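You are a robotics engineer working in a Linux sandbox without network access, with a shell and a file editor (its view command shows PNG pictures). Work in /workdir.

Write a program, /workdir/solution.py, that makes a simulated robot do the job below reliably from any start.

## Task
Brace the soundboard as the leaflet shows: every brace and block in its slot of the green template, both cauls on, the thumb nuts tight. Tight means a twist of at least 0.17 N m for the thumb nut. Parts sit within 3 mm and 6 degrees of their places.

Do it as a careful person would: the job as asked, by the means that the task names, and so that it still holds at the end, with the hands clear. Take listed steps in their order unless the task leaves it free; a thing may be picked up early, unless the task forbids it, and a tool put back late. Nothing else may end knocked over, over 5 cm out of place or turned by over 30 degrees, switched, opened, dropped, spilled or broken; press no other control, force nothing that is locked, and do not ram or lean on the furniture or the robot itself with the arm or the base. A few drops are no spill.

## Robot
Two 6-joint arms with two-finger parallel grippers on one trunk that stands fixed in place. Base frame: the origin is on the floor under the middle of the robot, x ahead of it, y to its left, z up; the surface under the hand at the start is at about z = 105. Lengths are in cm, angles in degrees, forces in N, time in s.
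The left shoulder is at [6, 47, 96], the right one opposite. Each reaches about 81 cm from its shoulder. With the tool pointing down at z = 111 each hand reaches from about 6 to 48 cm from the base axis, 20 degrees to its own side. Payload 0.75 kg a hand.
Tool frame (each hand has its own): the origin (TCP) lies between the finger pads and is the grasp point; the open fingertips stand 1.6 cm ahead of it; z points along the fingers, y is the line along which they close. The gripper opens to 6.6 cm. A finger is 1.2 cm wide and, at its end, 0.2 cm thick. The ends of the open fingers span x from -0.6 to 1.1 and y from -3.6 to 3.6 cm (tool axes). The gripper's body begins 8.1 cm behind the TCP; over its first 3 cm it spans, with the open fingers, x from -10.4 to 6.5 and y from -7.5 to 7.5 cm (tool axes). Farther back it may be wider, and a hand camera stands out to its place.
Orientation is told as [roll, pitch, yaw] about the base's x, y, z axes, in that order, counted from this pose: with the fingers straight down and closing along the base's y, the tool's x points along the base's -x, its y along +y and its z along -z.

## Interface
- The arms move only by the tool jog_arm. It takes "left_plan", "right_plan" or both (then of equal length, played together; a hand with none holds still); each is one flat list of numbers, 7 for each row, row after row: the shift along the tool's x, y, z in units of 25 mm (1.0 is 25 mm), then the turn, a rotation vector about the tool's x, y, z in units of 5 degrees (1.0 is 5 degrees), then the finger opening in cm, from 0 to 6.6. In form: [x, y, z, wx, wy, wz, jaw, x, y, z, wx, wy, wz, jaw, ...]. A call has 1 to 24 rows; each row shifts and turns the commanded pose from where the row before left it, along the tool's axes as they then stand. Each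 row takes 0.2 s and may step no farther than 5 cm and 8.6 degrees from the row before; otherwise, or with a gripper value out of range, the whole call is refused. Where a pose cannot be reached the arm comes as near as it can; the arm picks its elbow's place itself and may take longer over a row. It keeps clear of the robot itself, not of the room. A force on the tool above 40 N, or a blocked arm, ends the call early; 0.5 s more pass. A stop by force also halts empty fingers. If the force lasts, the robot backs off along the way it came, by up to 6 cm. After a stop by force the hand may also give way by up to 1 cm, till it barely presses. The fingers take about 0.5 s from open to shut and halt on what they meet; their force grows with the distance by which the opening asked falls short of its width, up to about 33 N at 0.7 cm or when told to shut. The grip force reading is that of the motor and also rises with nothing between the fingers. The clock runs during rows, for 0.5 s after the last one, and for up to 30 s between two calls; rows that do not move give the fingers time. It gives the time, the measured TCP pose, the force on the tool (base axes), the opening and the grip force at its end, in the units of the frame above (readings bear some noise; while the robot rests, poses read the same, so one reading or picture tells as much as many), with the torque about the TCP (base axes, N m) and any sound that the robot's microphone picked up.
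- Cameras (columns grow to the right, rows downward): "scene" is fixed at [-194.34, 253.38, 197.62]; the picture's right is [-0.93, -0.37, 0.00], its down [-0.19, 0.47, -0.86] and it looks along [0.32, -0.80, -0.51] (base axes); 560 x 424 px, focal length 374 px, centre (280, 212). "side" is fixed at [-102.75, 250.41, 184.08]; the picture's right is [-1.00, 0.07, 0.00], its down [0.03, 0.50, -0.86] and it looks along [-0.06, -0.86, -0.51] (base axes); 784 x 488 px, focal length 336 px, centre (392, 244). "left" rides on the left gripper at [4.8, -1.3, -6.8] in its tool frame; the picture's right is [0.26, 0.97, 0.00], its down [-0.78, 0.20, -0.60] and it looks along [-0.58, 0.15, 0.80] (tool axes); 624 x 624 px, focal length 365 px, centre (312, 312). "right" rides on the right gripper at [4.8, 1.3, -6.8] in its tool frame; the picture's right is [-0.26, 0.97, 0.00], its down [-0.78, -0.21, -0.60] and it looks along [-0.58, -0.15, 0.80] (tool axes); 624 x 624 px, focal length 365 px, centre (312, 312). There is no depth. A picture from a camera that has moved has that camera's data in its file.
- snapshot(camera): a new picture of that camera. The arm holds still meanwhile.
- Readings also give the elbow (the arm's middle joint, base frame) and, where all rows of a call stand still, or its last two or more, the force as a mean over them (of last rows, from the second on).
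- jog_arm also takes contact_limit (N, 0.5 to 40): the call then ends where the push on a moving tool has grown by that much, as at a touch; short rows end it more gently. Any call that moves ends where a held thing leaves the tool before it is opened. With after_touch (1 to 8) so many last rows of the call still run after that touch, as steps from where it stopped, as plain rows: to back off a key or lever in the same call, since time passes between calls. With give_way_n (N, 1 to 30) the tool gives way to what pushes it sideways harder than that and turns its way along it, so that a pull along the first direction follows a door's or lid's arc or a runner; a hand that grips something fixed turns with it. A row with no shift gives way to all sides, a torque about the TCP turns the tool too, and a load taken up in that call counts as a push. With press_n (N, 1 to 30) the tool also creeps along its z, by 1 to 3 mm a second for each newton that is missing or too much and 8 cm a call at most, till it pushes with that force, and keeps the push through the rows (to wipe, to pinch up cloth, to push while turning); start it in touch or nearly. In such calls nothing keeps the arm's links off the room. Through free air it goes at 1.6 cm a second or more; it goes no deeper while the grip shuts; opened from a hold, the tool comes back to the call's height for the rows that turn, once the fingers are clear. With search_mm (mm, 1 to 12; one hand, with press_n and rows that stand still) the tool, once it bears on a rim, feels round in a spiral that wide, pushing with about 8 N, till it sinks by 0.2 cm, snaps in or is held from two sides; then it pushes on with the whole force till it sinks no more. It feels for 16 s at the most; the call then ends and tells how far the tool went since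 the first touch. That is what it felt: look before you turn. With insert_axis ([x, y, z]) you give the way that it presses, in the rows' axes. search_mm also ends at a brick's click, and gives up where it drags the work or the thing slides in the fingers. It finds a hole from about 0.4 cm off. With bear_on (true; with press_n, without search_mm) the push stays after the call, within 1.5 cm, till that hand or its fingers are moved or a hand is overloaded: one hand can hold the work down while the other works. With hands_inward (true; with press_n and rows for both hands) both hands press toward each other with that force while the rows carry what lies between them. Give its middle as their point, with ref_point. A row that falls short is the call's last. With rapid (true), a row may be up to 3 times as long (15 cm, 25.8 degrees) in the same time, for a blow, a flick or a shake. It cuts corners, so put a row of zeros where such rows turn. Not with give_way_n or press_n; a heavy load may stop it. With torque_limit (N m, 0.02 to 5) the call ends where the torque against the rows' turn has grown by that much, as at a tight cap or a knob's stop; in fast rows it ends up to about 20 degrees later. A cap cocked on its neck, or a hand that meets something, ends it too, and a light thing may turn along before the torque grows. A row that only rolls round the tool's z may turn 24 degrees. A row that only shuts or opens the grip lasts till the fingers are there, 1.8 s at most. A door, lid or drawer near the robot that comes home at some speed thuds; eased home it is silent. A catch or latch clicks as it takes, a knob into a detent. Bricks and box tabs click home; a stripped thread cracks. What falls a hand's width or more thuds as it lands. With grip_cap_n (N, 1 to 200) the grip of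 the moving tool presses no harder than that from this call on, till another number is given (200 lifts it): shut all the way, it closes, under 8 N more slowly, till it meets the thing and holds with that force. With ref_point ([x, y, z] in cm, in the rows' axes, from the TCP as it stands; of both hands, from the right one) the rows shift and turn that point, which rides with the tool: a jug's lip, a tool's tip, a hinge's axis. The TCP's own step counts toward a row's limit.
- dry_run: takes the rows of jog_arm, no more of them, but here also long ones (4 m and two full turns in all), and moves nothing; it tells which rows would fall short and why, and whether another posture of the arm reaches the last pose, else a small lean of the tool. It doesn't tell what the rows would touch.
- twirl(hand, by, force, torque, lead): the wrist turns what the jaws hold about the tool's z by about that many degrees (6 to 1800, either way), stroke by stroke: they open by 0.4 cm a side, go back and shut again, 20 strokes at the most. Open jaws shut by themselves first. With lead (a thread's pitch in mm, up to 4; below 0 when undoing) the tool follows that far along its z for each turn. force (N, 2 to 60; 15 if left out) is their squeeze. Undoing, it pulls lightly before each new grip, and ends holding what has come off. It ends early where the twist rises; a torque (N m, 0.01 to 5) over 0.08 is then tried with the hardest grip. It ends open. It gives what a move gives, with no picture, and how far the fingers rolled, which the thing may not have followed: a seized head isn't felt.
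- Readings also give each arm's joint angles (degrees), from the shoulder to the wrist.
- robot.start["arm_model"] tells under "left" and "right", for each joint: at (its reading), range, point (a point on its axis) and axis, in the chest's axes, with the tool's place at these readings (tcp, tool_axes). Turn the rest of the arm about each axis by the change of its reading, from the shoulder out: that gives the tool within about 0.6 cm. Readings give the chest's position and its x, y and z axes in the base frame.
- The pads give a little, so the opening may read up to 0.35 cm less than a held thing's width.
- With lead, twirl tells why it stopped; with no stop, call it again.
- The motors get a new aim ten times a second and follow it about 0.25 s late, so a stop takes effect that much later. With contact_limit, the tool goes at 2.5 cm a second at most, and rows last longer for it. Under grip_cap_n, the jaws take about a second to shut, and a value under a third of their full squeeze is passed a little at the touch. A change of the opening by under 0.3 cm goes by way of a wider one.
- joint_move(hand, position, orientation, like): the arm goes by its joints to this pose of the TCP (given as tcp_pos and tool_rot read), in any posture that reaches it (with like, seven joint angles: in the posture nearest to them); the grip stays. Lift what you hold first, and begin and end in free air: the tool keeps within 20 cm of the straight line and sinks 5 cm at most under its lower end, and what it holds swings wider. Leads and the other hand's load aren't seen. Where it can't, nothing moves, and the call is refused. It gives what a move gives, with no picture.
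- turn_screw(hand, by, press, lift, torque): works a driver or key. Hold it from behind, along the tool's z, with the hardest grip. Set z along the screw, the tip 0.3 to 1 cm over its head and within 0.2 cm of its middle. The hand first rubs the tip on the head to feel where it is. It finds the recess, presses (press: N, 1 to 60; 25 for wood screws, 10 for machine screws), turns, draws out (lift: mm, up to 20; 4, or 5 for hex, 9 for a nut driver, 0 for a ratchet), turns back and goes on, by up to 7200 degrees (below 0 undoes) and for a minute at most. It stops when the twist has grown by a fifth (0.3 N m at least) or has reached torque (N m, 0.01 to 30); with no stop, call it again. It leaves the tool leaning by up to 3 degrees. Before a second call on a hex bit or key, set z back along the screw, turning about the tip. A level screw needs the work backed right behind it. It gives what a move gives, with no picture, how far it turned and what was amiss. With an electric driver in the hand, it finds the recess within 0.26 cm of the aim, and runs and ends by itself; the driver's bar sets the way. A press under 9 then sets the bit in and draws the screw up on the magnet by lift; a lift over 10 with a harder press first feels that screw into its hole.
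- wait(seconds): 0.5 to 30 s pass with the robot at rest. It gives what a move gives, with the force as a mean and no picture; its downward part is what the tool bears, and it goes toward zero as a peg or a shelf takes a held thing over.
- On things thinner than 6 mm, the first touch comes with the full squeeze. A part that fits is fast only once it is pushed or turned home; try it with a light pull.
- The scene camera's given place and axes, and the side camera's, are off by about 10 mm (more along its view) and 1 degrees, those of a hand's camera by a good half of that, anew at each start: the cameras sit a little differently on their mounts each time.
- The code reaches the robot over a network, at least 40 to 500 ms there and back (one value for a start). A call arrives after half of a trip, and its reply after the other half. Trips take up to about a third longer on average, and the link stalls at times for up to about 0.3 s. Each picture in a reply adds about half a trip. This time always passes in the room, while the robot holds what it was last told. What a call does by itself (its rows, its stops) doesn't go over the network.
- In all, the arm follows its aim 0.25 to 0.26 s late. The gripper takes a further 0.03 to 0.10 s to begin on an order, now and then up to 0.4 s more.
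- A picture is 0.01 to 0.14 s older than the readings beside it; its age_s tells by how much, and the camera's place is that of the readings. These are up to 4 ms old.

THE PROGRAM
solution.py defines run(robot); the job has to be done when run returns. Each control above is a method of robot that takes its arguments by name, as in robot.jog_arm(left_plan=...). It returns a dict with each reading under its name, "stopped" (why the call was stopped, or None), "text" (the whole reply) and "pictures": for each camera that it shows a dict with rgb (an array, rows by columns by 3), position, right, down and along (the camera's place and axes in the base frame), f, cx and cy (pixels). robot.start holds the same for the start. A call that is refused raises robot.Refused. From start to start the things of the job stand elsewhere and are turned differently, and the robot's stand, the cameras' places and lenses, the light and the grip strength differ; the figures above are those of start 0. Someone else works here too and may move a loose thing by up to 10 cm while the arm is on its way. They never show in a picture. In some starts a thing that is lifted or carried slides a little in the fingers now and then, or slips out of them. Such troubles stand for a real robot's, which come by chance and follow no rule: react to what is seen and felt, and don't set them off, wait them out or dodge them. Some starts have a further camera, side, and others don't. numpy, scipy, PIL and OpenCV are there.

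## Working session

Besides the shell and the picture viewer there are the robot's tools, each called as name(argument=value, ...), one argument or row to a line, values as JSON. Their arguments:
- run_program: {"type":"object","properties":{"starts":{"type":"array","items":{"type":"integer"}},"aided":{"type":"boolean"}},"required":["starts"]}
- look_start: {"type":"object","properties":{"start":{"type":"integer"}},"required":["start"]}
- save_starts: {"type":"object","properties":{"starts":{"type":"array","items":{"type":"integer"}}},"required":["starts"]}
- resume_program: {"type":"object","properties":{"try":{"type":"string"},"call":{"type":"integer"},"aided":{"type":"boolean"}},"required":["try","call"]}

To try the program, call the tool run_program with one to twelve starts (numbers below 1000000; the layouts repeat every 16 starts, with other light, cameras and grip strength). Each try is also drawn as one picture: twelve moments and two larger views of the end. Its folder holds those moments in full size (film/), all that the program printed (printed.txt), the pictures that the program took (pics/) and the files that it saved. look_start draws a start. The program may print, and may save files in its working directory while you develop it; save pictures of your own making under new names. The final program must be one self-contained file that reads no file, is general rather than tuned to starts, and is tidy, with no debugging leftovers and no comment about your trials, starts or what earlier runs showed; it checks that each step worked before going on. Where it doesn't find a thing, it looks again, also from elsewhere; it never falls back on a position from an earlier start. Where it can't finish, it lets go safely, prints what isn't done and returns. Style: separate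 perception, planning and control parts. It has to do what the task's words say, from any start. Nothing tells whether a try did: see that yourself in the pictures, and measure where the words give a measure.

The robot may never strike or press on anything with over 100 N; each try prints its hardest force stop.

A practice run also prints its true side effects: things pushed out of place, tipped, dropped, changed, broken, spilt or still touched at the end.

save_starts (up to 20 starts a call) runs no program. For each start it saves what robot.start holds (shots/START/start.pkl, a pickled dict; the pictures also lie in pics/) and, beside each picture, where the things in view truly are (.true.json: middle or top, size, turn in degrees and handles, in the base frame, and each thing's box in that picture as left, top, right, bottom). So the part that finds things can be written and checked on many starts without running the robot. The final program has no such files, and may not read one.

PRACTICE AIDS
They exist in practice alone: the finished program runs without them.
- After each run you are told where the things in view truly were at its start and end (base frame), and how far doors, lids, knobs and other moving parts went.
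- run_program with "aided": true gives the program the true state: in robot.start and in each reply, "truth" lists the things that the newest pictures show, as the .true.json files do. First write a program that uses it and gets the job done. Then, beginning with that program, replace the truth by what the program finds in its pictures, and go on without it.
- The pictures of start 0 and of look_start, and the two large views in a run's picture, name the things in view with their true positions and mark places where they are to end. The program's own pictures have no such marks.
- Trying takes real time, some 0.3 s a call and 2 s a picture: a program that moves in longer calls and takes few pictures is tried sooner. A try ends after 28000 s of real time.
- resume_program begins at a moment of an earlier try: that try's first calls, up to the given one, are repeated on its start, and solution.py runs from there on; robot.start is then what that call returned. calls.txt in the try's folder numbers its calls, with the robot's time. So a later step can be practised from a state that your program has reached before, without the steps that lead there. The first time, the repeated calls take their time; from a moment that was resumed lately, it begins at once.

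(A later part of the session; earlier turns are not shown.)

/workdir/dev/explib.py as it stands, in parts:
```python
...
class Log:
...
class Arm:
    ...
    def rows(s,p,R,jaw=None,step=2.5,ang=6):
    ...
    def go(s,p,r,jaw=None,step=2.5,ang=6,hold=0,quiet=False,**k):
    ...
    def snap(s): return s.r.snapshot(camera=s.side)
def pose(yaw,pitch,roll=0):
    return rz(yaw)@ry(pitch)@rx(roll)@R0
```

```bash
cd /workdir; ls runs; cat runs/*_start1/printed.txt | tail -20
```

```text
002_start0
003_start1
004_start0
004_start1
004_start2
004_start3
004_start4
004_start5
004_start6
004_start7
GO right [ 41.22 -57.3  111.49] [ 2.9 -2.  18. ] -> [41.07, -57.24, 111.39] [2.8, -2.2, 18.2] F [-6.3, 2.7, -4.3] q [-18.2, 2.1, 0.0, 77.2, 3.6, 100.6, -35.8] gap 6.57 0.0 None 1.0
GO left [ 27.84  75.59 113.74] [-0.8  0.7  0.1] -> [27.68, 75.46, 113.62] [-0.7, 0.6, 0.2] F [-4.9, -6.3, -5.6] q [-52.7, 2.3, 0.0, 72.6, -0.1, 106.1, -52.6] gap 6.61 0.1 None 2.0
GO right [ 32. -40. 113.] [ 0. 10.  0.] -> [32.35, -39.94, 112.9] [-0.6, 9.7, 0.0] F [5.8, 1.5, 3.5] q [13.7, -9.0, 0.0, 87.4, 1.9, 111.2, 14.1] gap 6.57 0.1 None 4.2
GO left [ 32.  42. 113.] [ 0. 10.  0.] -> [31.84, 42.12, 112.64] [1.2, 9.9, 0.3] F [-5.3, 1.8, -5.2] q [10.2, -10.7, 0.0, 89.7, 0.7, 111.0, 10.5] gap 6.61 0.0 None 7.5
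GO left [ 32.  42. 113.] [ 0. 10.  0.] -> [31.84, 42.09, 112.71] [1.2, 9.8, 0.4] F [-5.6, 1.0, -6.0] q [10.3, -10.6, 0.0, 89.5, 0.7, 111.1, 10.7] gap 6.61 0.1 None 8.7
GO left [ 48.  46. 110.] [ 0. 10.  0.] -> [47.93, 45.87, 109.77] [0.9, 10.2, 0.1] F [-11.4, -0.1, -6.7] q [1.8, 21.4, 0.0, 53.8, -0.6, 115.0, 1.6] gap 6.61 0.0 None 11.2
GO left [ 50.  32. 108.] [  0.   0. -10.] -> [49.79, 32.09, 107.54] [1.0, 0.9, -10.0] F [-9.2, 3.7, -3.9] q [19.2, 23.2, 0.0, 54.7, -0.8, 103.2, 8.9] gap 6.61 0.0 None 13.5
GO left [ 38.  14. 110.] [  0.  10. -30.] -> [38.02, 14.01, 109.1] [1.5, 10.7, -29.8] F [-11.0, 10.0, -8.3] q [45.2, 34.7, 0.0, 32.8, 1.7, 123.2, 16.1] gap 6.61 0.0 None 16.4
GO left [ 40.   8. 100.] [  0.  -5. -45.] -> [40.17, 8.19, 97.99] [1.1, -2.7, -45.0] F [7.9, -8.1, 1.5] q [49.1, 31.6, 0.0, 59.4, -1.2, 86.4, 4.1] gap 6.61 0.1 None 18.4
GO left [ 32.  42. 113.] [ 0. 10.  0.] -> [32.16, 41.82, 112.2] [1.1, 11.0, 0.1] F [0.3, -1.2, -3.1] q [10.5, -9.4, 0.0, 89.4, 1.0, 111.1, 10.7] gap 6.61 0.0 None 22.5
GO right [ 32. -42. 113.] [ 0. 10.  0.] -> [32.22, -41.77, 112.94] [-0.3, 9.8, 0.1] F [5.4, 1.5, 2.7] q [10.2, -9.9, 0.0, 88.3, 1.5, 111.4, 10.5] gap 6.57 0.0 None 23.8
GO right [ 48. -46. 110.] [ 0. 10.  0.] -> [47.99, -45.81, 109.97] [-0.1, 9.9, 0.1] F [-10.6, 0.2, -5.7] q [1.6, 21.4, 0.0, 53.4, 0.1, 115.2, 1.5] gap 6.57 0.1 None 26.3
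GO right [ 50. -32. 108.] [ 0.  0. 10.] -> [49.93, -31.95, 107.81] [-0.5, 0.8, 10.2] F [-9.5, -3.3, -4.4] q [19.1, 23.7, 0.0, 53.3, -0.4, 103.9, 8.8] gap 6.57 0.1 None 28.6
GO right [ 38. -14. 110.] [-0. 10. 30.] -> [38.12, -13.93, 109.66] [-1.1, 10.4, 29.8] F [-9.9, -9.0, -7.5] q [45.1, 35.8, 0.0, 29.7, 2.1, 124.9, 16.2] gap 6.57 0.2 None 31.5
GO right [ 40.  -8. 100.] [-0. -5. 45.] -> [40.27, -8.01, 98.46] [-0.8, -3.3, 45.0] F [8.5, 9.3, 2.4] q [49.1, 31.6, 0.0, 58.4, -1.0, 86.8, 4.0] gap 6.57 0.0 None 33.6
GO right [ 32. -42. 113.] [ 0. 10.  0.] -> [32.13, -41.87, 112.56] [-0.6, 10.7, -0.3] F [1.5, 1.1, -2.2] q [10.1, -9.6, 0.0, 88.8, 1.4, 111.5, 10.7] gap 6.57 0.1 None 37.6
real 50.02556848526001
```

```bash
cd /workdir; cat > dev/logs.py <<'EOF'
import pickle, numpy as np, cv2, glob, os
def load(d):
    out=[]
    with open(d+'/log.pkl','rb') as f:
        while True:
            try: out.append(pickle.load(f))
            except EOFError: break
    return out
def shots(d):
    """list of (side, picture dict with rgb, last reading, index)"""
    log=load(d); out=[]; last=None
    files=sorted(glob.glob(d+'/pics/*.png'),key=lambda f:int(os.path.basename(f).split('_')[0]))
    files=[f for f in files if not os.path.basename(f).startswith('000')]
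    i=0
    for n,k,a in log:
        if 'clock' in a: last=a
        if n=='snapshot':
            c=k['camera']; p=dict(a['pictures'][c]); p['file']=files[i]; i+=1
            out.append((c,p,last,a.get('truth')))
    return out
def rgb(p): return cv2.imread(p['file'])[:,:,::-1].copy()
def things(d):
    o={}
    for n,k,a in load(d):
        t=a.get('truth')
        if t is None: continue
        for x in (t['things'] if isinstance(t,dict) else t): o[(x['name'],tuple(x['centre']))]=x
    return list(o.values())
EOF
cd dev; python3 -c "
from logs import *
for s in range(8):
    T=things(f'../runs/004_start{s}')
    print(s,len(T),[(t['name'][:5],t['centre'][:2]) for t in T if t['name'] in('bracing board','thumb nut')])
print(set(t['name'] for t in T)); print([t for t in T if t['name'] in ('leaflet','bracing board')])
a=load('../runs/004_start0'); print(type(a[5][2]['truth']), a[5][2]['truth'][0])
ims=[cv2.rotate(cv2.imread(p['file']),cv2.ROTATE_180) for c,p,l,t in shots('../runs/004_start1')]
ims=[ims[i] for i in (0,1,4,6,7,10)]
cv2.imwrite('../tmp/a.png',np.vstack([np.hstack(ims[:3]),np.hstack(ims[3:])]))
"
```

```text
0 21 [('thumb', [49.3, -41.4]), ('braci', [50.0, 7.0]), ('thumb', [74.8, -27.2]), ('thumb', [68.3, -27.1]), ('thumb', [78.9, -34.6])]
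1 20 [('thumb', [75.7, -41.5]), ('thumb', [61.3, -36.7]), ('thumb', [79.4, -31.8]), ('braci', [65.0, 7.0]), ('thumb', [57.1, -30.1])]
2 20 [('thumb', [56.5, -41.3]), ('thumb', [65.2, -42.5]), ('thumb', [38.0, -50.3]), ('braci', [50.0, -3.0])]
3 21 [('thumb', [54.3, -47.0]), ('braci', [50.0, -8.0]), ('thumb', [75.0, -52.1]), ('thumb', [42.2, -56.9]), ('thumb', [68.9, -58.4])]
4 21 [('thumb', [61.5, -45.9]), ('thumb', [37.8, -36.8]), ('thumb', [49.2, -44.9]), ('braci', [50.0, 7.0]), ('thumb', [48.7, -34.5])]
5 20 [('thumb', [67.2, -32.0]), ('thumb', [31.0, -22.4]), ('braci', [50.0, 7.0]), ('thumb', [32.5, -39.6])]
6 21 [('thumb', [37.5, -28.6]), ('thumb', [64.6, -30.0]), ('thumb', [76.7, -31.3]), ('braci', [55.0, 7.0]), ('thumb', [49.5, -33.1])]
7 21 [('thumb', [46.2, -43.0]), ('thumb', [58.3, -46.0]), ('thumb', [54.1, -55.3]), ('thumb', [53.2, -42.4]), ('braci', [55.0, 2.0])]
{'short tone bar', 'thumb nut', 'tail block', 'neck block', 'lower cross brace', 'finger brace', 'walnut caul', 'leaflet', 'shoulder bar', 'long tone bar', 'short brace', 'upper cross brace', 'bracing board'}
[{'name': 'bracing board', 'centre': [55.0, 2.0, 83.3], 'size': [45.0, 33.6, 6.5], 'yaw': -90.0, 'tilt': 0, 'foot_top_z': [80.0, 86.5]}, {'name': 'leaflet', 'centre': [82.9, 2.0, 93.3], 'size': [42.0, 19.3, 26.5], 'yaw': -90.0, 'tilt': 0, 'foot_top_z': [80.0, 106.5]}]
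<class 'list'> {'name': 'lower cross brace', 'centre': [47.8, 35.2, 80.8], 'size': [27.5, 0.9, 1.6], 'yaw': -3.0, 'tilt': 0, 'foot_top_z': [80.0, 81.6]}
```

View /workdir/tmp/a.png

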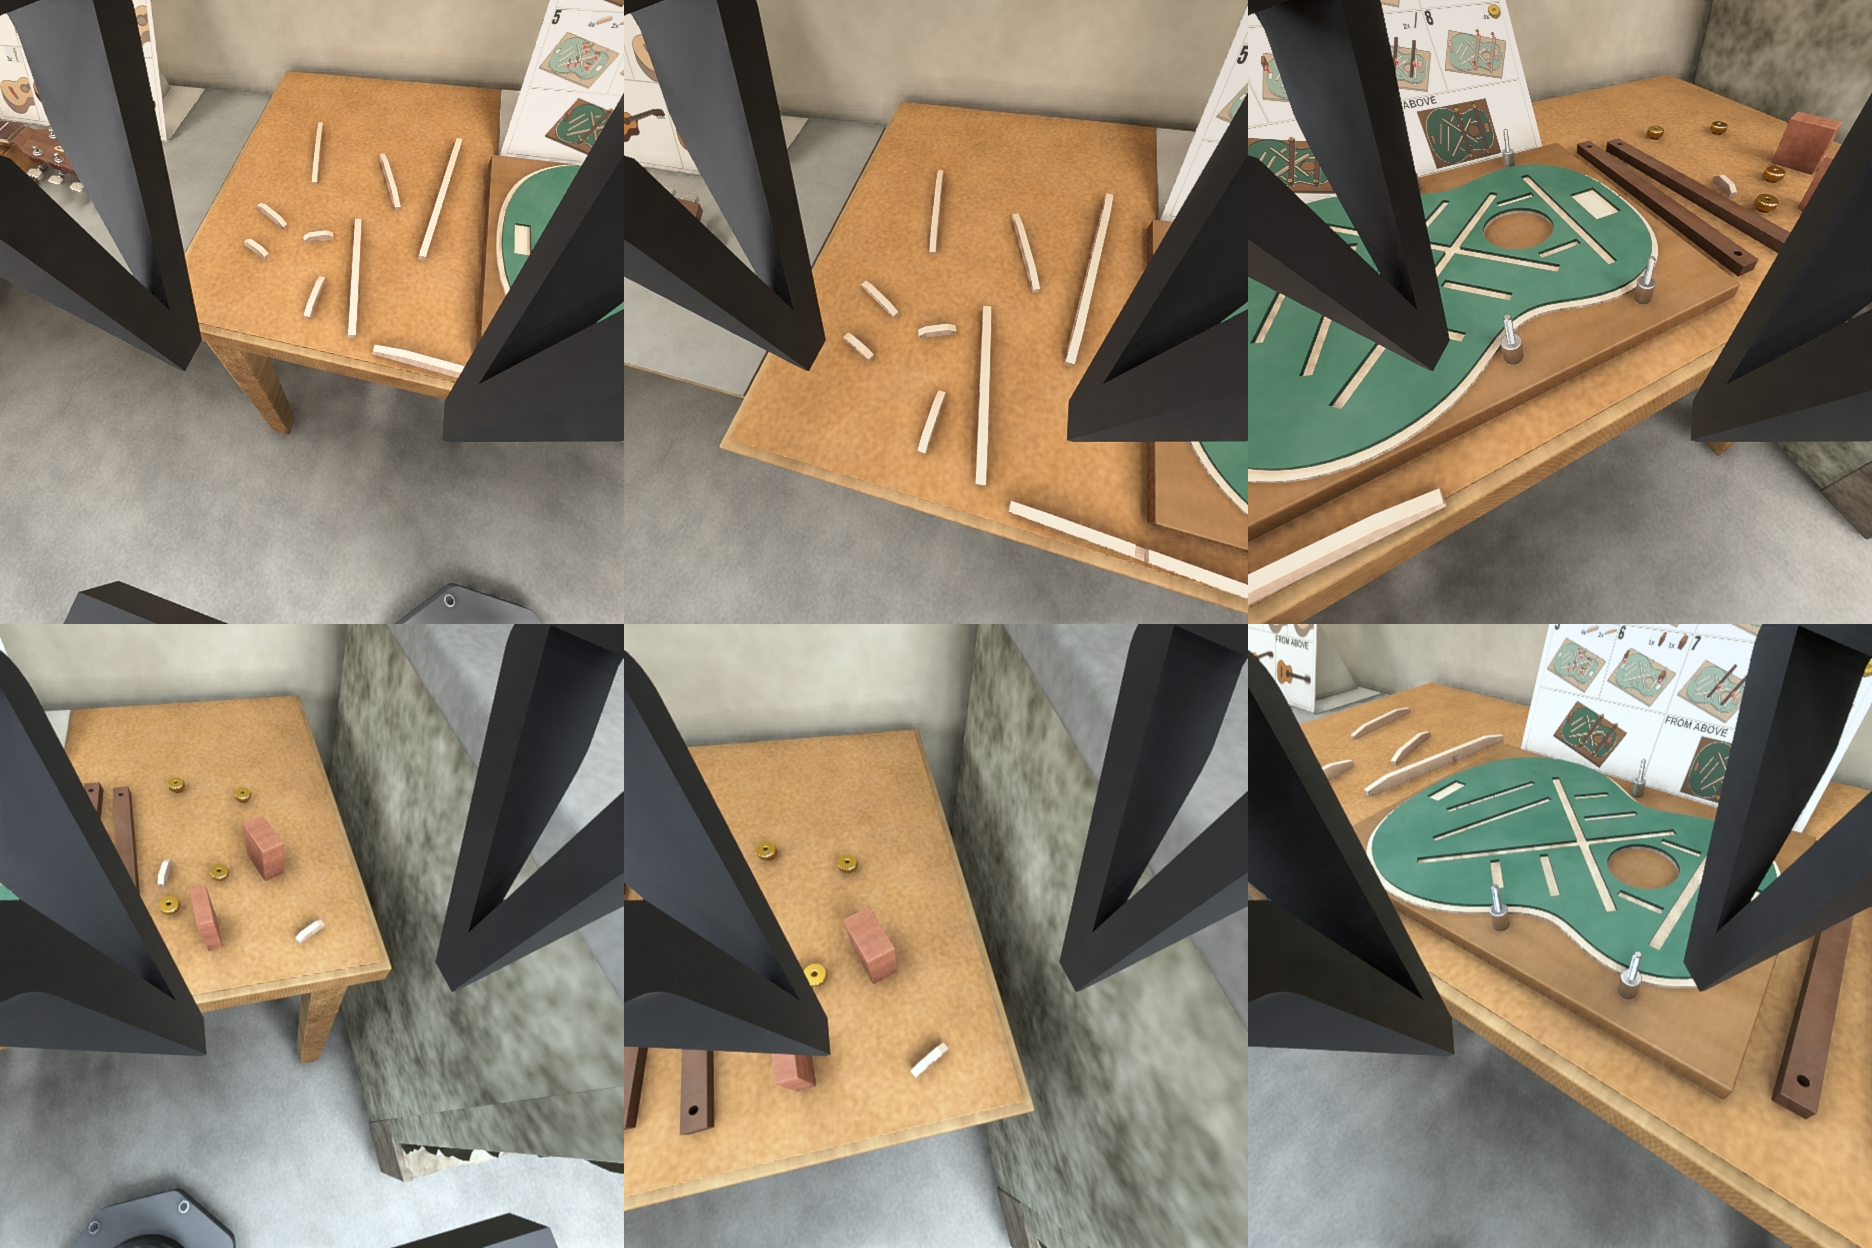

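```bash
cd /workdir
cat > solution.py <<'EOF'
import sys; sys.path.insert(0,'/workdir/dev')
from explib import *
def run(robot):
    r=Log(robot)
    L=Arm(r,'left'); R=Arm(r,'right')
    q=dict(quiet=True)
    R.go(R.p+[0,0,5],R.R,**q); L.go(L.p+[0,0,5],L.R,**q)
    R.go([32,-40,113],pose(0,10),**q); L.go([32,42,113],pose(0,10),**q)
    x0,y0=50,-3
    for p,y,pi in [([42,22,100],-30,10),([40,12,96],-45,5),([44,16,92],0,0),([36,8,92],-20,0),([36,4,92],-70,0),([48,14,92],-90,0),([50,12,91],-45,-5),([52,8,91],-45,-15),([46,8,90],-45,-10),([42,2,90],-50,-10),([54,16,93],-110,0),([30,12,90],-10,-10),([40,40,100],0,0)]:
        L.go(p,pose(y,pi),hold=2,**q); L.snap()
    for p,y,pi in [([42,-26,100],30,10),([40,-16,96],45,5),([44,-20,92],0,0),([36,-12,92],20,0),([34,-10,92],70,0),([48,-20,92],90,0),([50,-16,91],45,-5),([54,-14,91],45,-15),([46,-10,90],45,-10),([54,-8,91],40,-25),([56,-22,93],110,0),([28,-18,90],10,-10),([30,-12,89],30,-25),([40,-40,100],0,0)]:
        R.go(p,pose(y,pi),hold=2,**q); R.snap()
    for j in (5,4,3,2.5,2,1.5,1,0.8,0):
        R.go([40,-40,100],pose(0,0),j,hold=4,**q); R.snap()
    for j in (5,4,3,2.5,2,1.5,1,0.8,0):
        L.go([40,40,100],pose(0,0),j,hold=4,**q); L.snap()
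    print('real',time.time()-r.t0)
EOF
```

```text
(no output)
```

run_program(
  starts=[11,12],
  aided=true,
)

```text
start 11: the program ran to its end; ended at 146 s after 94 calls; force stops 0; side effects: none; picture: runs/005_start11/film.png
truly, at the start (base frame, cm): lower cross brace middle [50.1, 24.6, 80.8], turned 0.0 degrees; upper cross brace middle [46.4, 51.4, 80.8], turned 18.0 degrees; long tone bar middle [41.2, 35.9, 80.6], turned 3.0 degrees; short tone bar middle [63.5, 34.2, 80.6], turned 75.0 degrees; shoulder bar middle [41.1, 31.0, 80.8], turned -11.0 degrees; finger brace middle [70.1, 22.1, 80.6], turned 176.0 degrees; short brace middle [54.1, 29.0, 80.6], turned -30.0 degrees; finger brace middle [40.6, 42.2, 80.6], turned -99.0 degrees; neck block middle [37.8, -45.6, 83.0], turned -18.0 degrees; tail block middle [36.9, -56.6, 83.2], turned -23.0 degrees; walnut caul middle [53.1, -29.6, 80.7], turned -1.0 degrees; walnut caul middle [48.0, -34.7, 80.7], turned 0.0 degrees; thumb nut middle [49.4, -59.7, 80.7], turned -110.0 degrees; thumb nut middle [31.8, -43.5, 80.7], turned -151.0 degrees; bracing board middle [50.0, -3.0, 83.3], turned -90.0 degrees
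truly, at the end (base frame, cm): lower cross brace middle [50.1, 24.6, 80.8], turned 0.0 degrees; upper cross brace middle [46.4, 51.4, 80.8], turned 18.0 degrees; long tone bar middle [41.2, 35.9, 80.6], turned 3.0 degrees; short tone bar middle [63.5, 34.2, 80.6], turned 75.0 degrees; shoulder bar middle [41.1, 31.0, 80.8], turned -11.0 degrees; short brace middle [54.1, 29.0, 80.6], turned -30.0 degrees; finger brace middle [40.6, 42.2, 80.6], turned -99.0 degrees; neck block middle [37.8, -45.6, 83.0], turned -18.0 degrees; tail block middle [36.9, -56.6, 83.2], turned -23.0 degrees; walnut caul middle [53.1, -29.6, 80.7], turned -1.0 degrees; walnut caul middle [48.0, -34.7, 80.7], turned 0.0 degrees; thumb nut middle [45.3, -40.7, 80.7], turned -120.0 degrees; thumb nut middle [49.4, -59.7, 80.7], turned -110.0 degrees; thumb nut middle [31.8, -43.5, 80.7], turned -151.0 degrees; bracing board middle [50.0, -3.0, 83.3], turned -90.0 degrees
real 192.06569266319275

start 12: the program ran to its end; ended at 137 s after 94 calls; force stops 0; side effects: none; picture: runs/005_start12/film.png
truly, at the start (base frame, cm): lower cross brace middle [53.4, 25.0, 80.8], turned 4.0 degrees; upper cross brace middle [52.5, 30.4, 80.8], turned -3.0 degrees; long tone bar middle [48.9, 49.6, 80.6], turned -108.0 degrees; shoulder bar middle [46.9, 34.8, 80.8], turned -179.0 degrees; finger brace middle [71.7, 30.7, 80.6], turned -15.0 degrees; neck block middle [34.3, -57.1, 83.0], turned -129.0 degrees; tail block middle [73.3, -39.5, 83.2], turned -26.0 degrees; walnut caul middle [50.3, -29.2, 80.7], turned 0.0 degrees; walnut caul middle [47.1, -34.0, 80.7], turned 3.0 degrees; thumb nut middle [56.4, -45.1, 80.7], turned -49.0 degrees; thumb nut middle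 [73.0, -29.1, 80.7], turned -58.0 degrees; bracing board middle [50.0, -3.0, 83.3], turned -90.0 degrees
truly, at the end (base frame, cm): lower cross brace middle [53.4, 25.0, 80.8], turned 4.0 degrees; upper cross brace middle [52.5, 30.4, 80.8], turned -3.0 degrees; long tone bar middle [48.9, 49.6, 80.6], turned -108.0 degrees; short tone bar middle [35.2, 48.9, 80.6], turned 59.0 degrees; shoulder bar middle [46.9, 34.8, 80.8], turned -179.0 degrees; short brace middle [42.8, 53.6, 80.6], turned 42.0 degrees; short brace middle [37.4, -49.3, 80.6], turned -72.0 degrees; neck block middle [34.3, -57.1, 83.0], turned -129.0 degrees; tail block middle [73.3, -39.5, 83.2], turned -26.0 degrees; walnut caul middle [50.3, -29.2, 80.7], turned 0.0 degrees; walnut caul middle [47.1, -34.0, 80.7], turned 3.0 degrees; thumb nut middle [46.7, -39.6, 80.7], turned -90.0 degrees; thumb nut middle [30.8, -44.4, 80.7], turned -24.0 degrees; bracing board middle [50.0, -3.0, 83.3], turned -90.0 degrees
real 186.27462005615234
```

```bash
cd /workdir/dev; cat > mont.py <<'EOF'
import cv2, numpy as np
def montage(ims,cols=3,scale=1.0,out='/workdir/tmp/a.png',rot=True,labels=None):
    o=[]
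    for i,im in enumerate(ims):
        if isinstance(im,str): im=cv2.imread(im)
        if rot: im=cv2.rotate(im,cv2.ROTATE_180)
        if scale!=1: im=cv2.resize(im,None,fx=scale,fy=scale,interpolation=cv2.INTER_AREA if scale<1 else cv2.INTER_CUBIC)
        im=np.ascontiguousarray(im)
        cv2.putText(im,str(labels[i] if labels is not None else i),(3,14),0,0.5,(0,255,255),1,cv2.LINE_AA)
        o.append(im)
    while len(o)%cols: o.append(o[0]*0)
    cv2.imwrite(out,np.vstack([np.hstack(o[i:i+cols]) for i in range(0,len(o),cols)]))
EOF
python3 -c "
from logs import *; from mont import *
S=shots('../runs/005_start11')
idx=[1,5,8,18,21,22,24,28,29,30,32,34]
montage([S[i][1]['file'] for i in idx],4,0.7,labels=idx)
"
```

```text
(no output)
```

View /workdir/tmp/a.png

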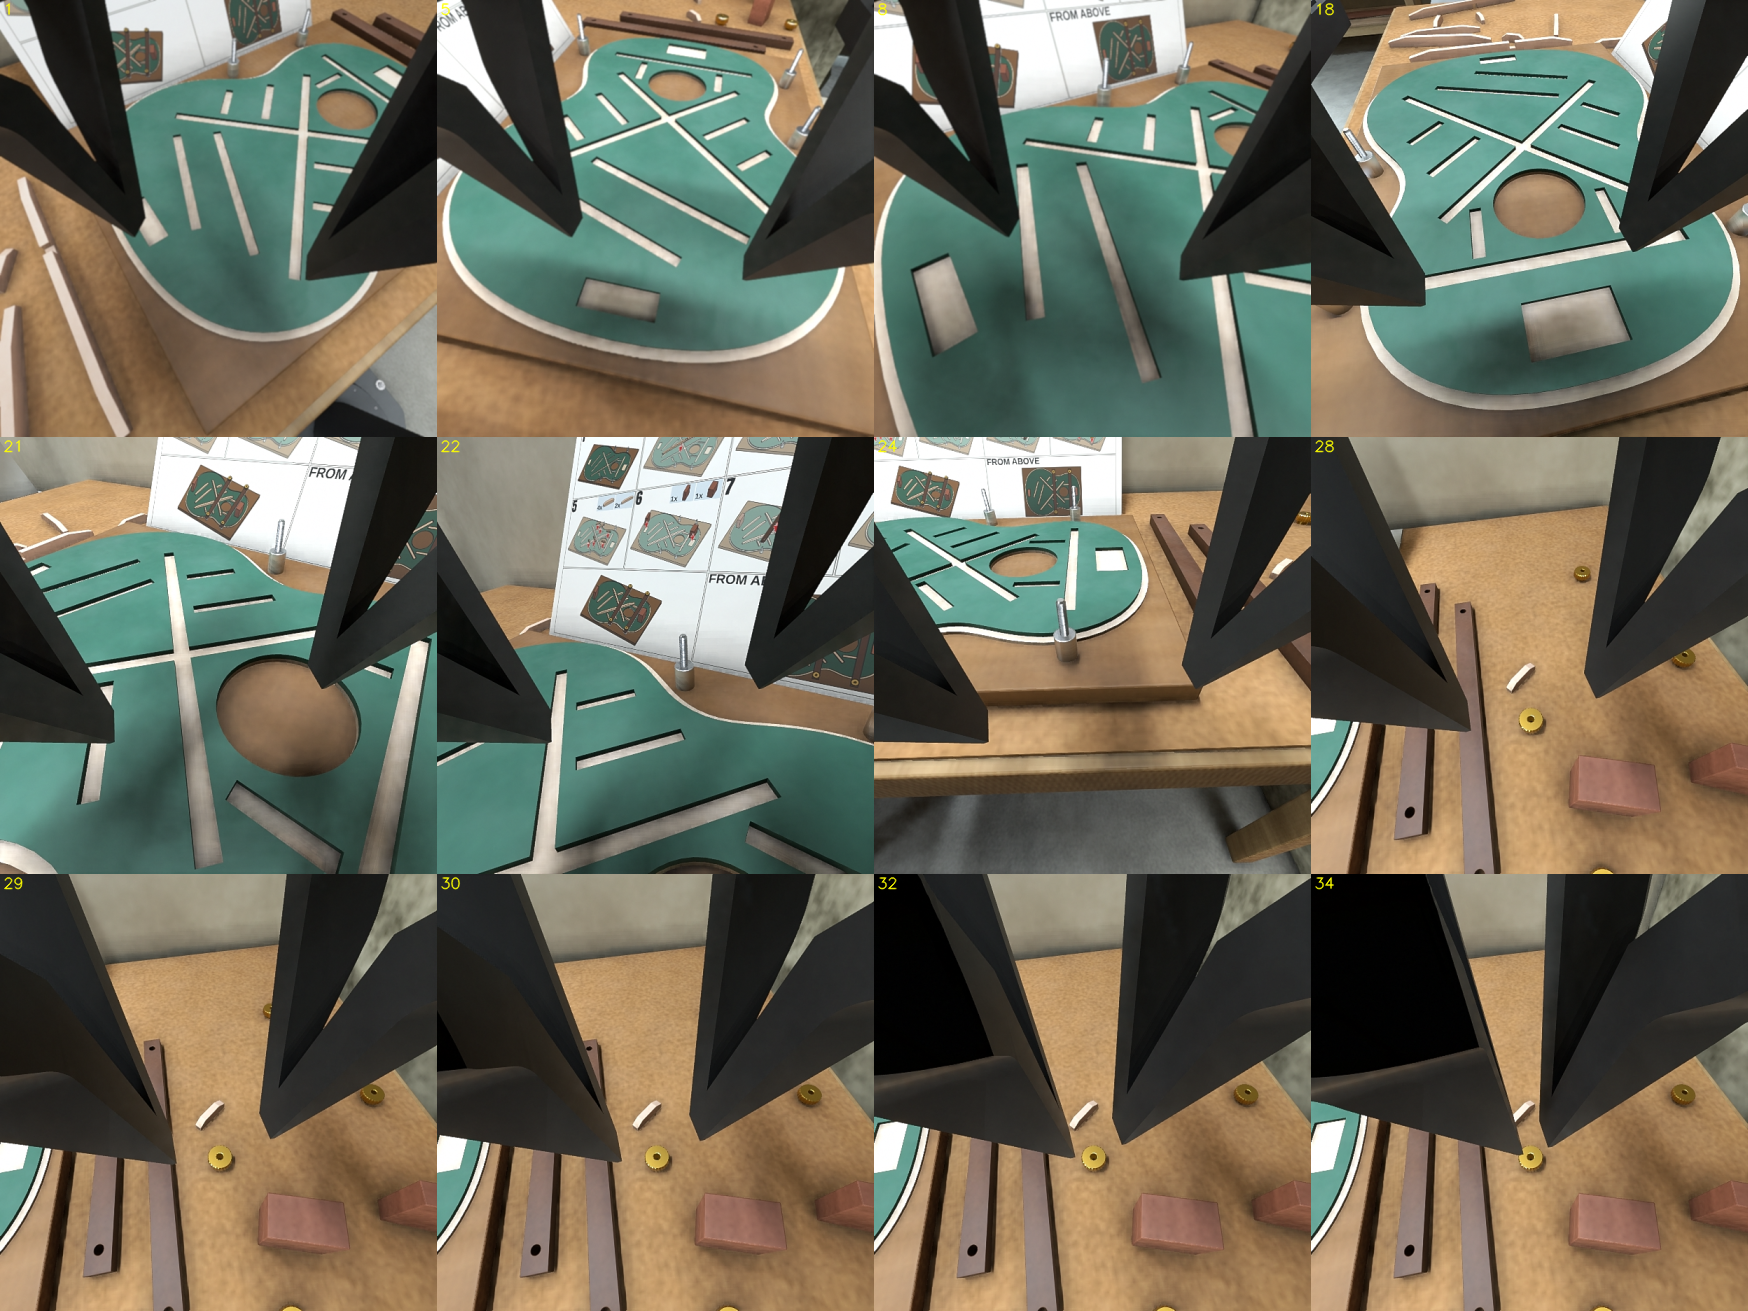

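```bash
cd /workdir/dev; cat > ortho.py <<'EOF'
import numpy as np, cv2
def cam(p): return np.array(p['position'],float), np.array([p['right'],p['down'],p['along']],float).T, p['f']
def ortho(im,C,R,f,z,x0,x1,y0,y1,s):
    # image up = +x, image left = +y
    X,Y=np.meshgrid(np.arange(x1,x0,-1/s),np.arange(y1,y0,-1/s),indexing='ij')
    P=(np.stack([X,Y,X*0+z],-1)-C)@R
    u=312+f*P[...,0]/P[...,2]; v=312+f*P[...,1]/P[...,2]
    u[P[...,2]<0]=-9
    return cv2.remap(im,(u-.5).astype('f4'),(v-.5).astype('f4'),cv2.INTER_LINEAR)
EOF
python3 -c "
from logs import *; from mont import *; from ortho import *
S=shots('../runs/005_start11'); o=[]
for i in (5,18):
    p=S[i][1]; im=ortho(cv2.imread(p['file']),*cam(p),82.6,30,70,-28,22,18)
    for x in range(30,71,5): cv2.line(im,(0,(70-x)*18),(900,(70-x)*18),(0,0,255),1); cv2.putText(im,str(x-50),(0,(70-x)*18),0,.5,(0,255,255))
    for y in range(-28,23,5): cv2.line(im,((22-y)*18,0),((22-y)*18,720),(0,0,255),1); cv2.putText(im,str(y+3),((22-y)*18,30),0,.5,(0,255,255))
    o.append(im)
montage(o,2,rot=False)
"
```

```text
(no output)
```

View /workdir/tmp/a.png

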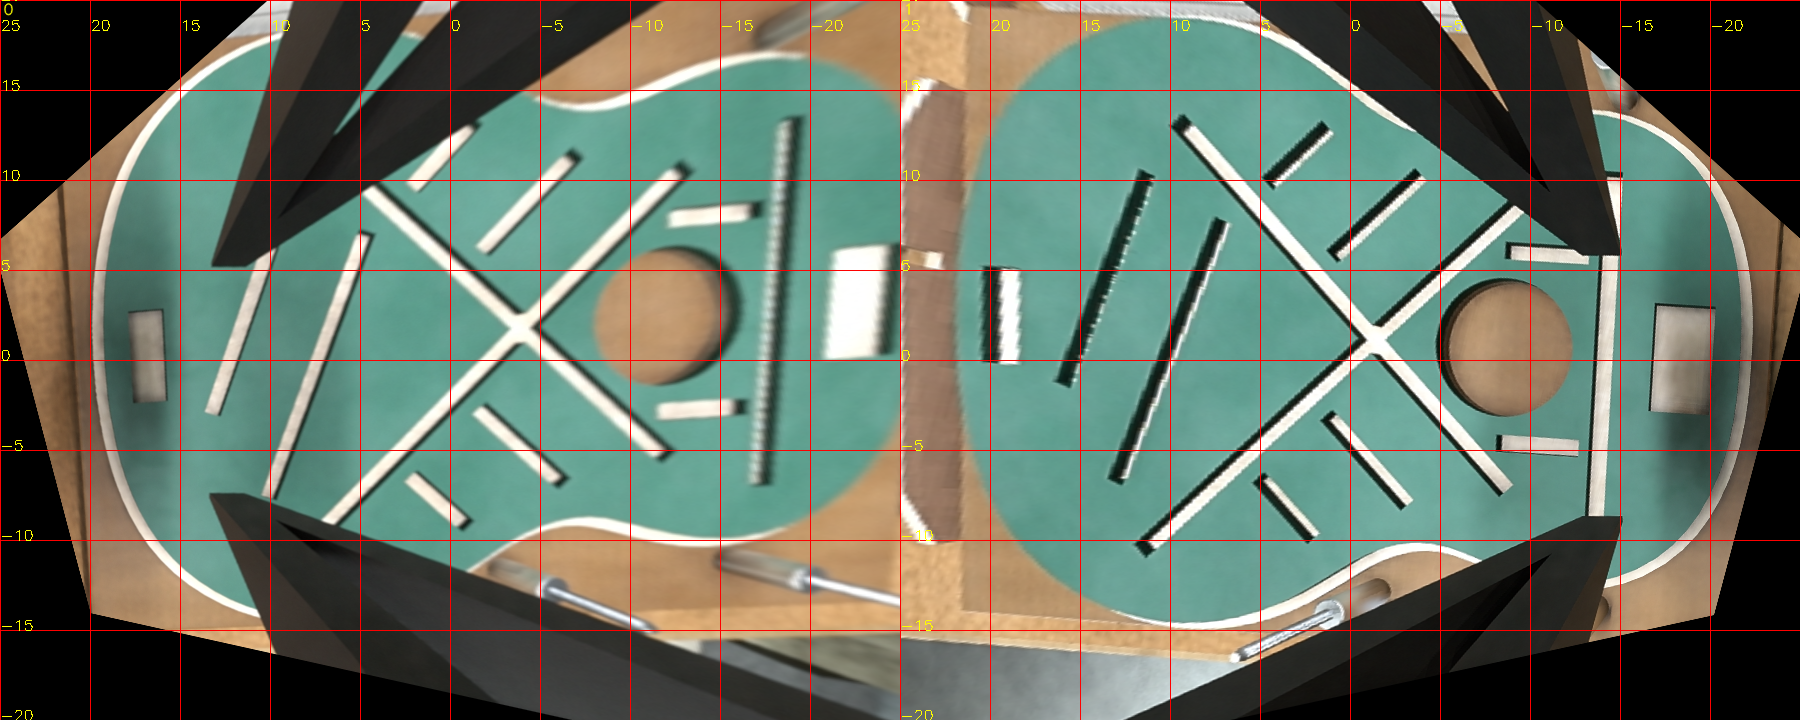

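```bash
cd /workdir/dev; cat > ba0.py <<'EOF'
import numpy as np, cv2, pickle
from scipy.ndimage import map_coordinates
from scipy.optimize import least_squares
from scipy.spatial.transform import Rotation as Rot
from logs import *; from mont import *; from ortho import *; from kin import *
def seg(a,b,L,W):
    a=np.array(a);b=np.array(b);c=(a+b)/2;d=b-a
    return [c[0],c[1],np.degrees(np.arctan2(d[1],d[0])),L,W]
SL=dict(lower=seg((-11.2,10.6),(7.6,-9.5),27.7,1.1),upper=seg((10.0,9.2),(-7.4,-9.4),25.7,1.1),
 ltone=seg((-7.5,11.4),(6.4,6.4),15.2,1),stone=seg((-2.8,14.6),(8.4,10.6),12.2,1),shoulder=[0,-14,0,18.7,1.1],
 fing1=seg((4.1,0.6),(8.8,-3.6),6.4,1),fing2=seg((-4.1,0.6),(-8.8,-3.6),6.4,1),
 sh1=seg((7.6,4.3),(10.8,1.5),4.4,1),sh2=seg((-7.6,4.3),(-10.8,1.5),4.4,1),sh3=[5.2,-10.6,90,4.4,1],sh4=[-5.2,-10.6,90,4.4,1],
 neck=[0,-18.4,0,5.7,3.2],tail=[0,18,0,5.2,2.0])
def project(P,C,R,f):
    Q=(P-C)@R; return 312+f*Q[...,:2]/Q[...,2:3],Q[...,2]
def samp(im,uv): return map_coordinates(im,[uv[...,1]-.5,uv[...,0]-.5],order=1,mode='nearest')
def slot_samples(SLa,ds=0.4):
    # (slot index, along fraction, across fraction, outward normal index)
    o=[]
    for i,(x,y,a,L,W) in enumerate(SLa):
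        n=max(2,int((L-.5)/ds))
        for t in np.linspace(-.5+.25/L,.5-.25/L,n): o+= [(i,t,.5,0,1),(i,t,-.5,0,-1)]
        n=max(3,int((W-.5)/.2))
        for t in np.linspace(-.5+.25/W,.5-.25/W,n): o+= [(i,.5,t,1,0),(i,-.5,t,-1,0)]
    return np.array(o)
def slot_pts(SLa,sm):
    s=SLa[sm[:,0].astype(int)]; a=np.radians(s[:,2]); u=np.c_[np.cos(a),np.sin(a)]; v=np.c_[-np.sin(a),np.cos(a)]
    return s[:,:2]+u*(sm[:,1]*s[:,3])[:,None]+v*(sm[:,2]*s[:,4])[:,None], u*sm[:,3:4]+v*sm[:,4:5]
def edges3(SLa,sm,C,zt,zf):
    P,N=slot_pts(SLa,sm); vis=((C[:2]-P)*N).sum(1)<0
    return np.c_[P,np.where(vis,zf,zt)],np.c_[N,N[:,0]*0]
def masks(im):
    f=cv2.GaussianBlur(im.astype('f4'),(0,0),1); r,g,b=f[...,0],f[...,1],f[...,2]
    green=(g>r*1.2+3)&(g>b*.95)
    dark=cv2.morphologyEx(((f.max(2)<75)&~green).astype('u1'),cv2.MORPH_OPEN,np.ones((15,15)))
    dark=cv2.dilate(dark,np.ones((11,11)))>0
    return green,dark
def coarse(im,C,R,f,tcp,SLa,zt):
    green,dark=masks(im)
    sm=slot_samples(SLa,.8); P,N=slot_pts(SLa,sm)
    Pin=np.c_[P-N*.45,P[:,0]*0+zt]; Pout=np.c_[P+N*.5,P[:,0]*0+zt]
    best=np.zeros(6)
    for sig,span,n,ts in ((4,7,15,0),(2.5,1,5,.5),(1.5,.4,5,.25)):
        G=cv2.GaussianBlur(green.astype('f4'),(0,0),sig)
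        for it in range(3 if ts else 1):
          for part in ((0,1) if ts else (0,)):
            g=np.linspace(-1,1,n); D=np.stack(np.meshgrid(g,g,g),-1).reshape(-1,3); X=np.tile(best,(len(D),1))
            if part==0: X[:,:3]+=D*span
            else: X[:,3:]+=D*ts
            dR=Rot.from_rotvec(X[:,:3],degrees=True).as_matrix(); Rs=dR@R; Cs=tcp+dR@(C-tcp)+X[:,3:]
            def val(P):
                Q=np.einsum('kni,kij->knj',P[None]-Cs[:,None],Rs); uv=(312+f*Q[...,:2]/np.maximum(Q[...,2:],1)).astype(int)
                ok=(uv>=0).all(-1)&(uv<624).all(-1); uv=uv.clip(0,623)
                return G[uv[...,1],uv[...,0]],ok&~dark[uv[...,1],uv[...,0]]
            a,oa=val(Pin); b,ob=val(Pout); sc=((b-a)*(oa&ob)).sum(1); k=sc.argmax(); best=X[k]
    return Cs[k],Rs[k],best
def measure(im,dark,P,N,C,R,f,rng):
    uv,z=project(P,C,R,f); T=np.c_[-N[:,1],N[:,0],N[:,2]]
    t=project(P+T*.05,C,R,f)[0]-uv; n=np.c_[-t[:,1],t[:,0]]; n/=np.linalg.norm(n,axis=1)[:,None]
    n*=np.sign(((project(P+N*.05,C,R,f)[0]-uv)*n).sum(1))[:,None]
    wid=np.abs(((project(P-N*.7,C,R,f)[0]-uv)*n).sum(1))
    ok=(z>2)&(uv>rng+3).all(1)&(uv<621-rng).all(1)&(wid>5)
    ok&=samp(dark.astype('f4'),uv)<.1
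    s=np.arange(-rng-1,rng+1.01,.5); prof=samp(im,uv[:,None]+n[:,None]*s[None,:,None])
    g=(prof[:,:-2]-prof[:,2:]); g=(g[:,:-2]+2*g[:,1:-1]+g[:,2:])/4; s2=s[2:-2]
    k=g[:,1:-1].argmax(1)+1; i=np.arange(len(k)); a,b,c=g[i,k-1],g[i,k],g[i,k+1]
    d=s2[k]+.5*np.clip(.5*(a-c)/np.minimum(a-2*b+c,-1e-6),-1,1)
    ok&=(b>8)&(b>=a)&(b>=c)
    return ok,uv+n*d[:,None],n
if __name__=='__main__':
    SLa=np.array(list(SL.values())); zt,zf=82.6,82.2
    V=[]
    for d,o in (('../runs/005_start11',(50,-3,0)),('../runs/005_start12',(50,-3,0))):
        for i,(side,p,last,tr) in enumerate(shots(d)):
            if i in (12,) or i>25: continue
            im=rgb(p); C,R,f=cam(p); C=C-o; u,_,vt=np.linalg.svd(R); R=u@vt
            tcp=np.array(last[side+'_tcp_pos'])-o
            C1,R1,b=coarse(im,C,R,f,tcp,SLa,zt)
            V.append(dict(d=d,i=i,side=side,file=p['file'],C0=C,R0=R,C=C1,R=R1,f=f,last=last,o=o,red=im[...,0].astype('f4'),dark=masks(im)[1]))
    sm=slot_samples(SLa); P,N=slot_pts(SLa,sm)
    keep=np.ones(len(sm),bool)
    for i in (0,1):
        x,y,a,L,W=SLa[1-i]; keep&=~((sm[:,0]==i)&(np.abs((P-[x,y])@[-np.sin(np.radians(a)),np.cos(np.radians(a))])<1.2))
    sm=sm[keep]
    for it,rng in enumerate((10,8,6,5,4,3,3,2.5)):
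        for v in V:
            P,N=edges3(SLa,sm,v['C'],zt,zf); v['m']=measure(v['red'],v['dark'],P,N,v['C'],v['R'],v['f'],rng)
        def vres(v,x,S,zf,fs):
            ok,q,n=v['m']; C=v['C']+x[3:]; R=Rot.from_rotvec(x[:3]).as_matrix()@v['R']
            P,N=edges3(S,sm[ok],v['C'],zt,zf)
            return ((project(P,C,R,v['f']*fs)[0]-q[ok])*n[ok]).sum(1)
        ng=SLa.size+2; n=ng+6*len(V); H=np.zeros((n,n)); g=np.zeros(n); st=[]
        if it==0: fs=1
        for k,v in enumerate(V):
            r=vres(v,np.zeros(6),SLa,zf,fs); J=[]
            for j in range(ng):
                e=np.zeros(ng); e[j]=1e-4; J.append((vres(v,np.zeros(6),SLa+e[:-2].reshape(-1,5),zf+e[-2],fs+e[-1])-r)/1e-4)
            for j in range(6): J.append((vres(v,np.eye(6)[j]*1e-5,SLa,zf,fs)-r)/1e-5)
            J=np.array(J).T; w=1/(1+(r/(rng/4))**2); ix=np.r_[np.arange(ng),ng+6*k+np.arange(6)]
            H[np.ix_(ix,ix)]+=J.T@(J*w[:,None]); g[ix]+=J.T@(r*w); st.append((len(r),np.median(np.abs(r)) if len(r) else 9))
        H+=np.eye(n)*1e-1
        if it<5: H[ng-1,ng-1]+=1e12
        # gauge: neck/tail centred, lengths of the long slots
        def fix(c,val,w=1e7):
            global H,g
            a=np.zeros(n)
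            for j,x in c: a[j]=x
            H+=w*np.outer(a,a); g+=w*a*(a[:SLa.size]@SLa.ravel()-val)
        fix([(55,1)],0); fix([(60,1)],0); fix([(56,1),(61,1)],-0.4); fix([(3,1),(8,1),(4,-1),(9,-1)],53-1.8)
        dx=-np.linalg.solve(H,g); SLa+=dx[:SLa.size].reshape(-1,5); zf+=dx[ng-2]; fs+=dx[ng-1]
        for k,v in enumerate(V):
            x=dx[ng+6*k:ng+6*k+6]; v['C']=v['C']+x[3:]; v['R']=Rot.from_rotvec(x[:3]).as_matrix()@v['R']; v['st']=st[k]
        print(it,np.median([s[1] for s in st]).round(2),round(zf,3),round(fs,4))
    for k,s in zip(SL,SLa): print(k,s.round(2))
    print([(v['st'][0],round(float(v['st'][1]),2)) for v in V])
    for v in V: del v['red'],v['dark'],v['m']
    pickle.dump((V,SLa,zt,zf,fs),open('ba0.pkl','wb'))
EOF
time python3 ba0.py
```

```text
0 2.27 82.235 1.0
1 0.44 82.248 1.0
2 0.16 82.255 1.0
3 0.12 82.258 1.0
4 0.12 82.26 1.0
5 0.11 82.261 1.0012
6 0.12 82.261 1.0014
7 0.12 82.261 1.0013
lower [ -2.3    0.3  -44.97  27.6    1.01]
upper [   1.59   -0.41 -134.99   25.61    1.01]
ltone [ -0.84   8.57 -20.99  16.32   0.91]
stone [  2.2   12.27 -21.02  12.15   0.91]
shoulder [ -0.   -14.17   0.02  18.62   1.  ]
fing1 [  6.35  -1.99 -44.97   6.37   0.91]
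fing2 [  -6.35   -1.99 -135.      6.35    0.91]
sh1 [  9.17   2.24 -44.98   4.38   0.91]
sh2 [  -9.17    2.23 -135.06    4.35    0.91]
sh3 [  4.99 -10.98  90.02   4.35   0.9 ]
sh4 [ -4.99 -10.98  90.01   4.35   0.9 ]
neck [-0.000e+00 -1.826e+01  1.000e-02  5.590e+00  3.160e+00]
tail [-0.   17.86 -0.03  5.1   1.96]
[(216, 0.13), (548, 0.18), (91, 0.07), (419, 0.14), (438, 0.17), (495, 0.21), (302, 0.09), (261, 0.08), (398, 0.1), (325, 0.32), (526, 0.21), (228, 0.16), (377, 0.12), (596, 0.13), (238, 0.13), (474, 0.13), (303, 0.19), (521, 0.14), (360, 0.18), (204, 0.25), (139, 0.33), (184, 0.35), (498, 0.12), (276, 0.1), (150, 0.1), (159, 0.09), (453, 0.13), (97, 0.08), (367, 0.08), (415, 0.1), (489, 0.14), (302, 0.11), (262, 0.12), (378, 0.12), (419, 0.12), (510, 0.14), (176, 0.13), (257, 0.13), (467, 0.1), (241, 0.08), (409, 0.08), (233, 0.11), (512, 0.1), (379, 0.09), (206, 0.11), (407, 0.1), (253, 0.15), (462, 0.1), (209, 0.12), (112, 0.11)]
real	1m16.346s
user	1m23.718s
sys	0m3.540s
```

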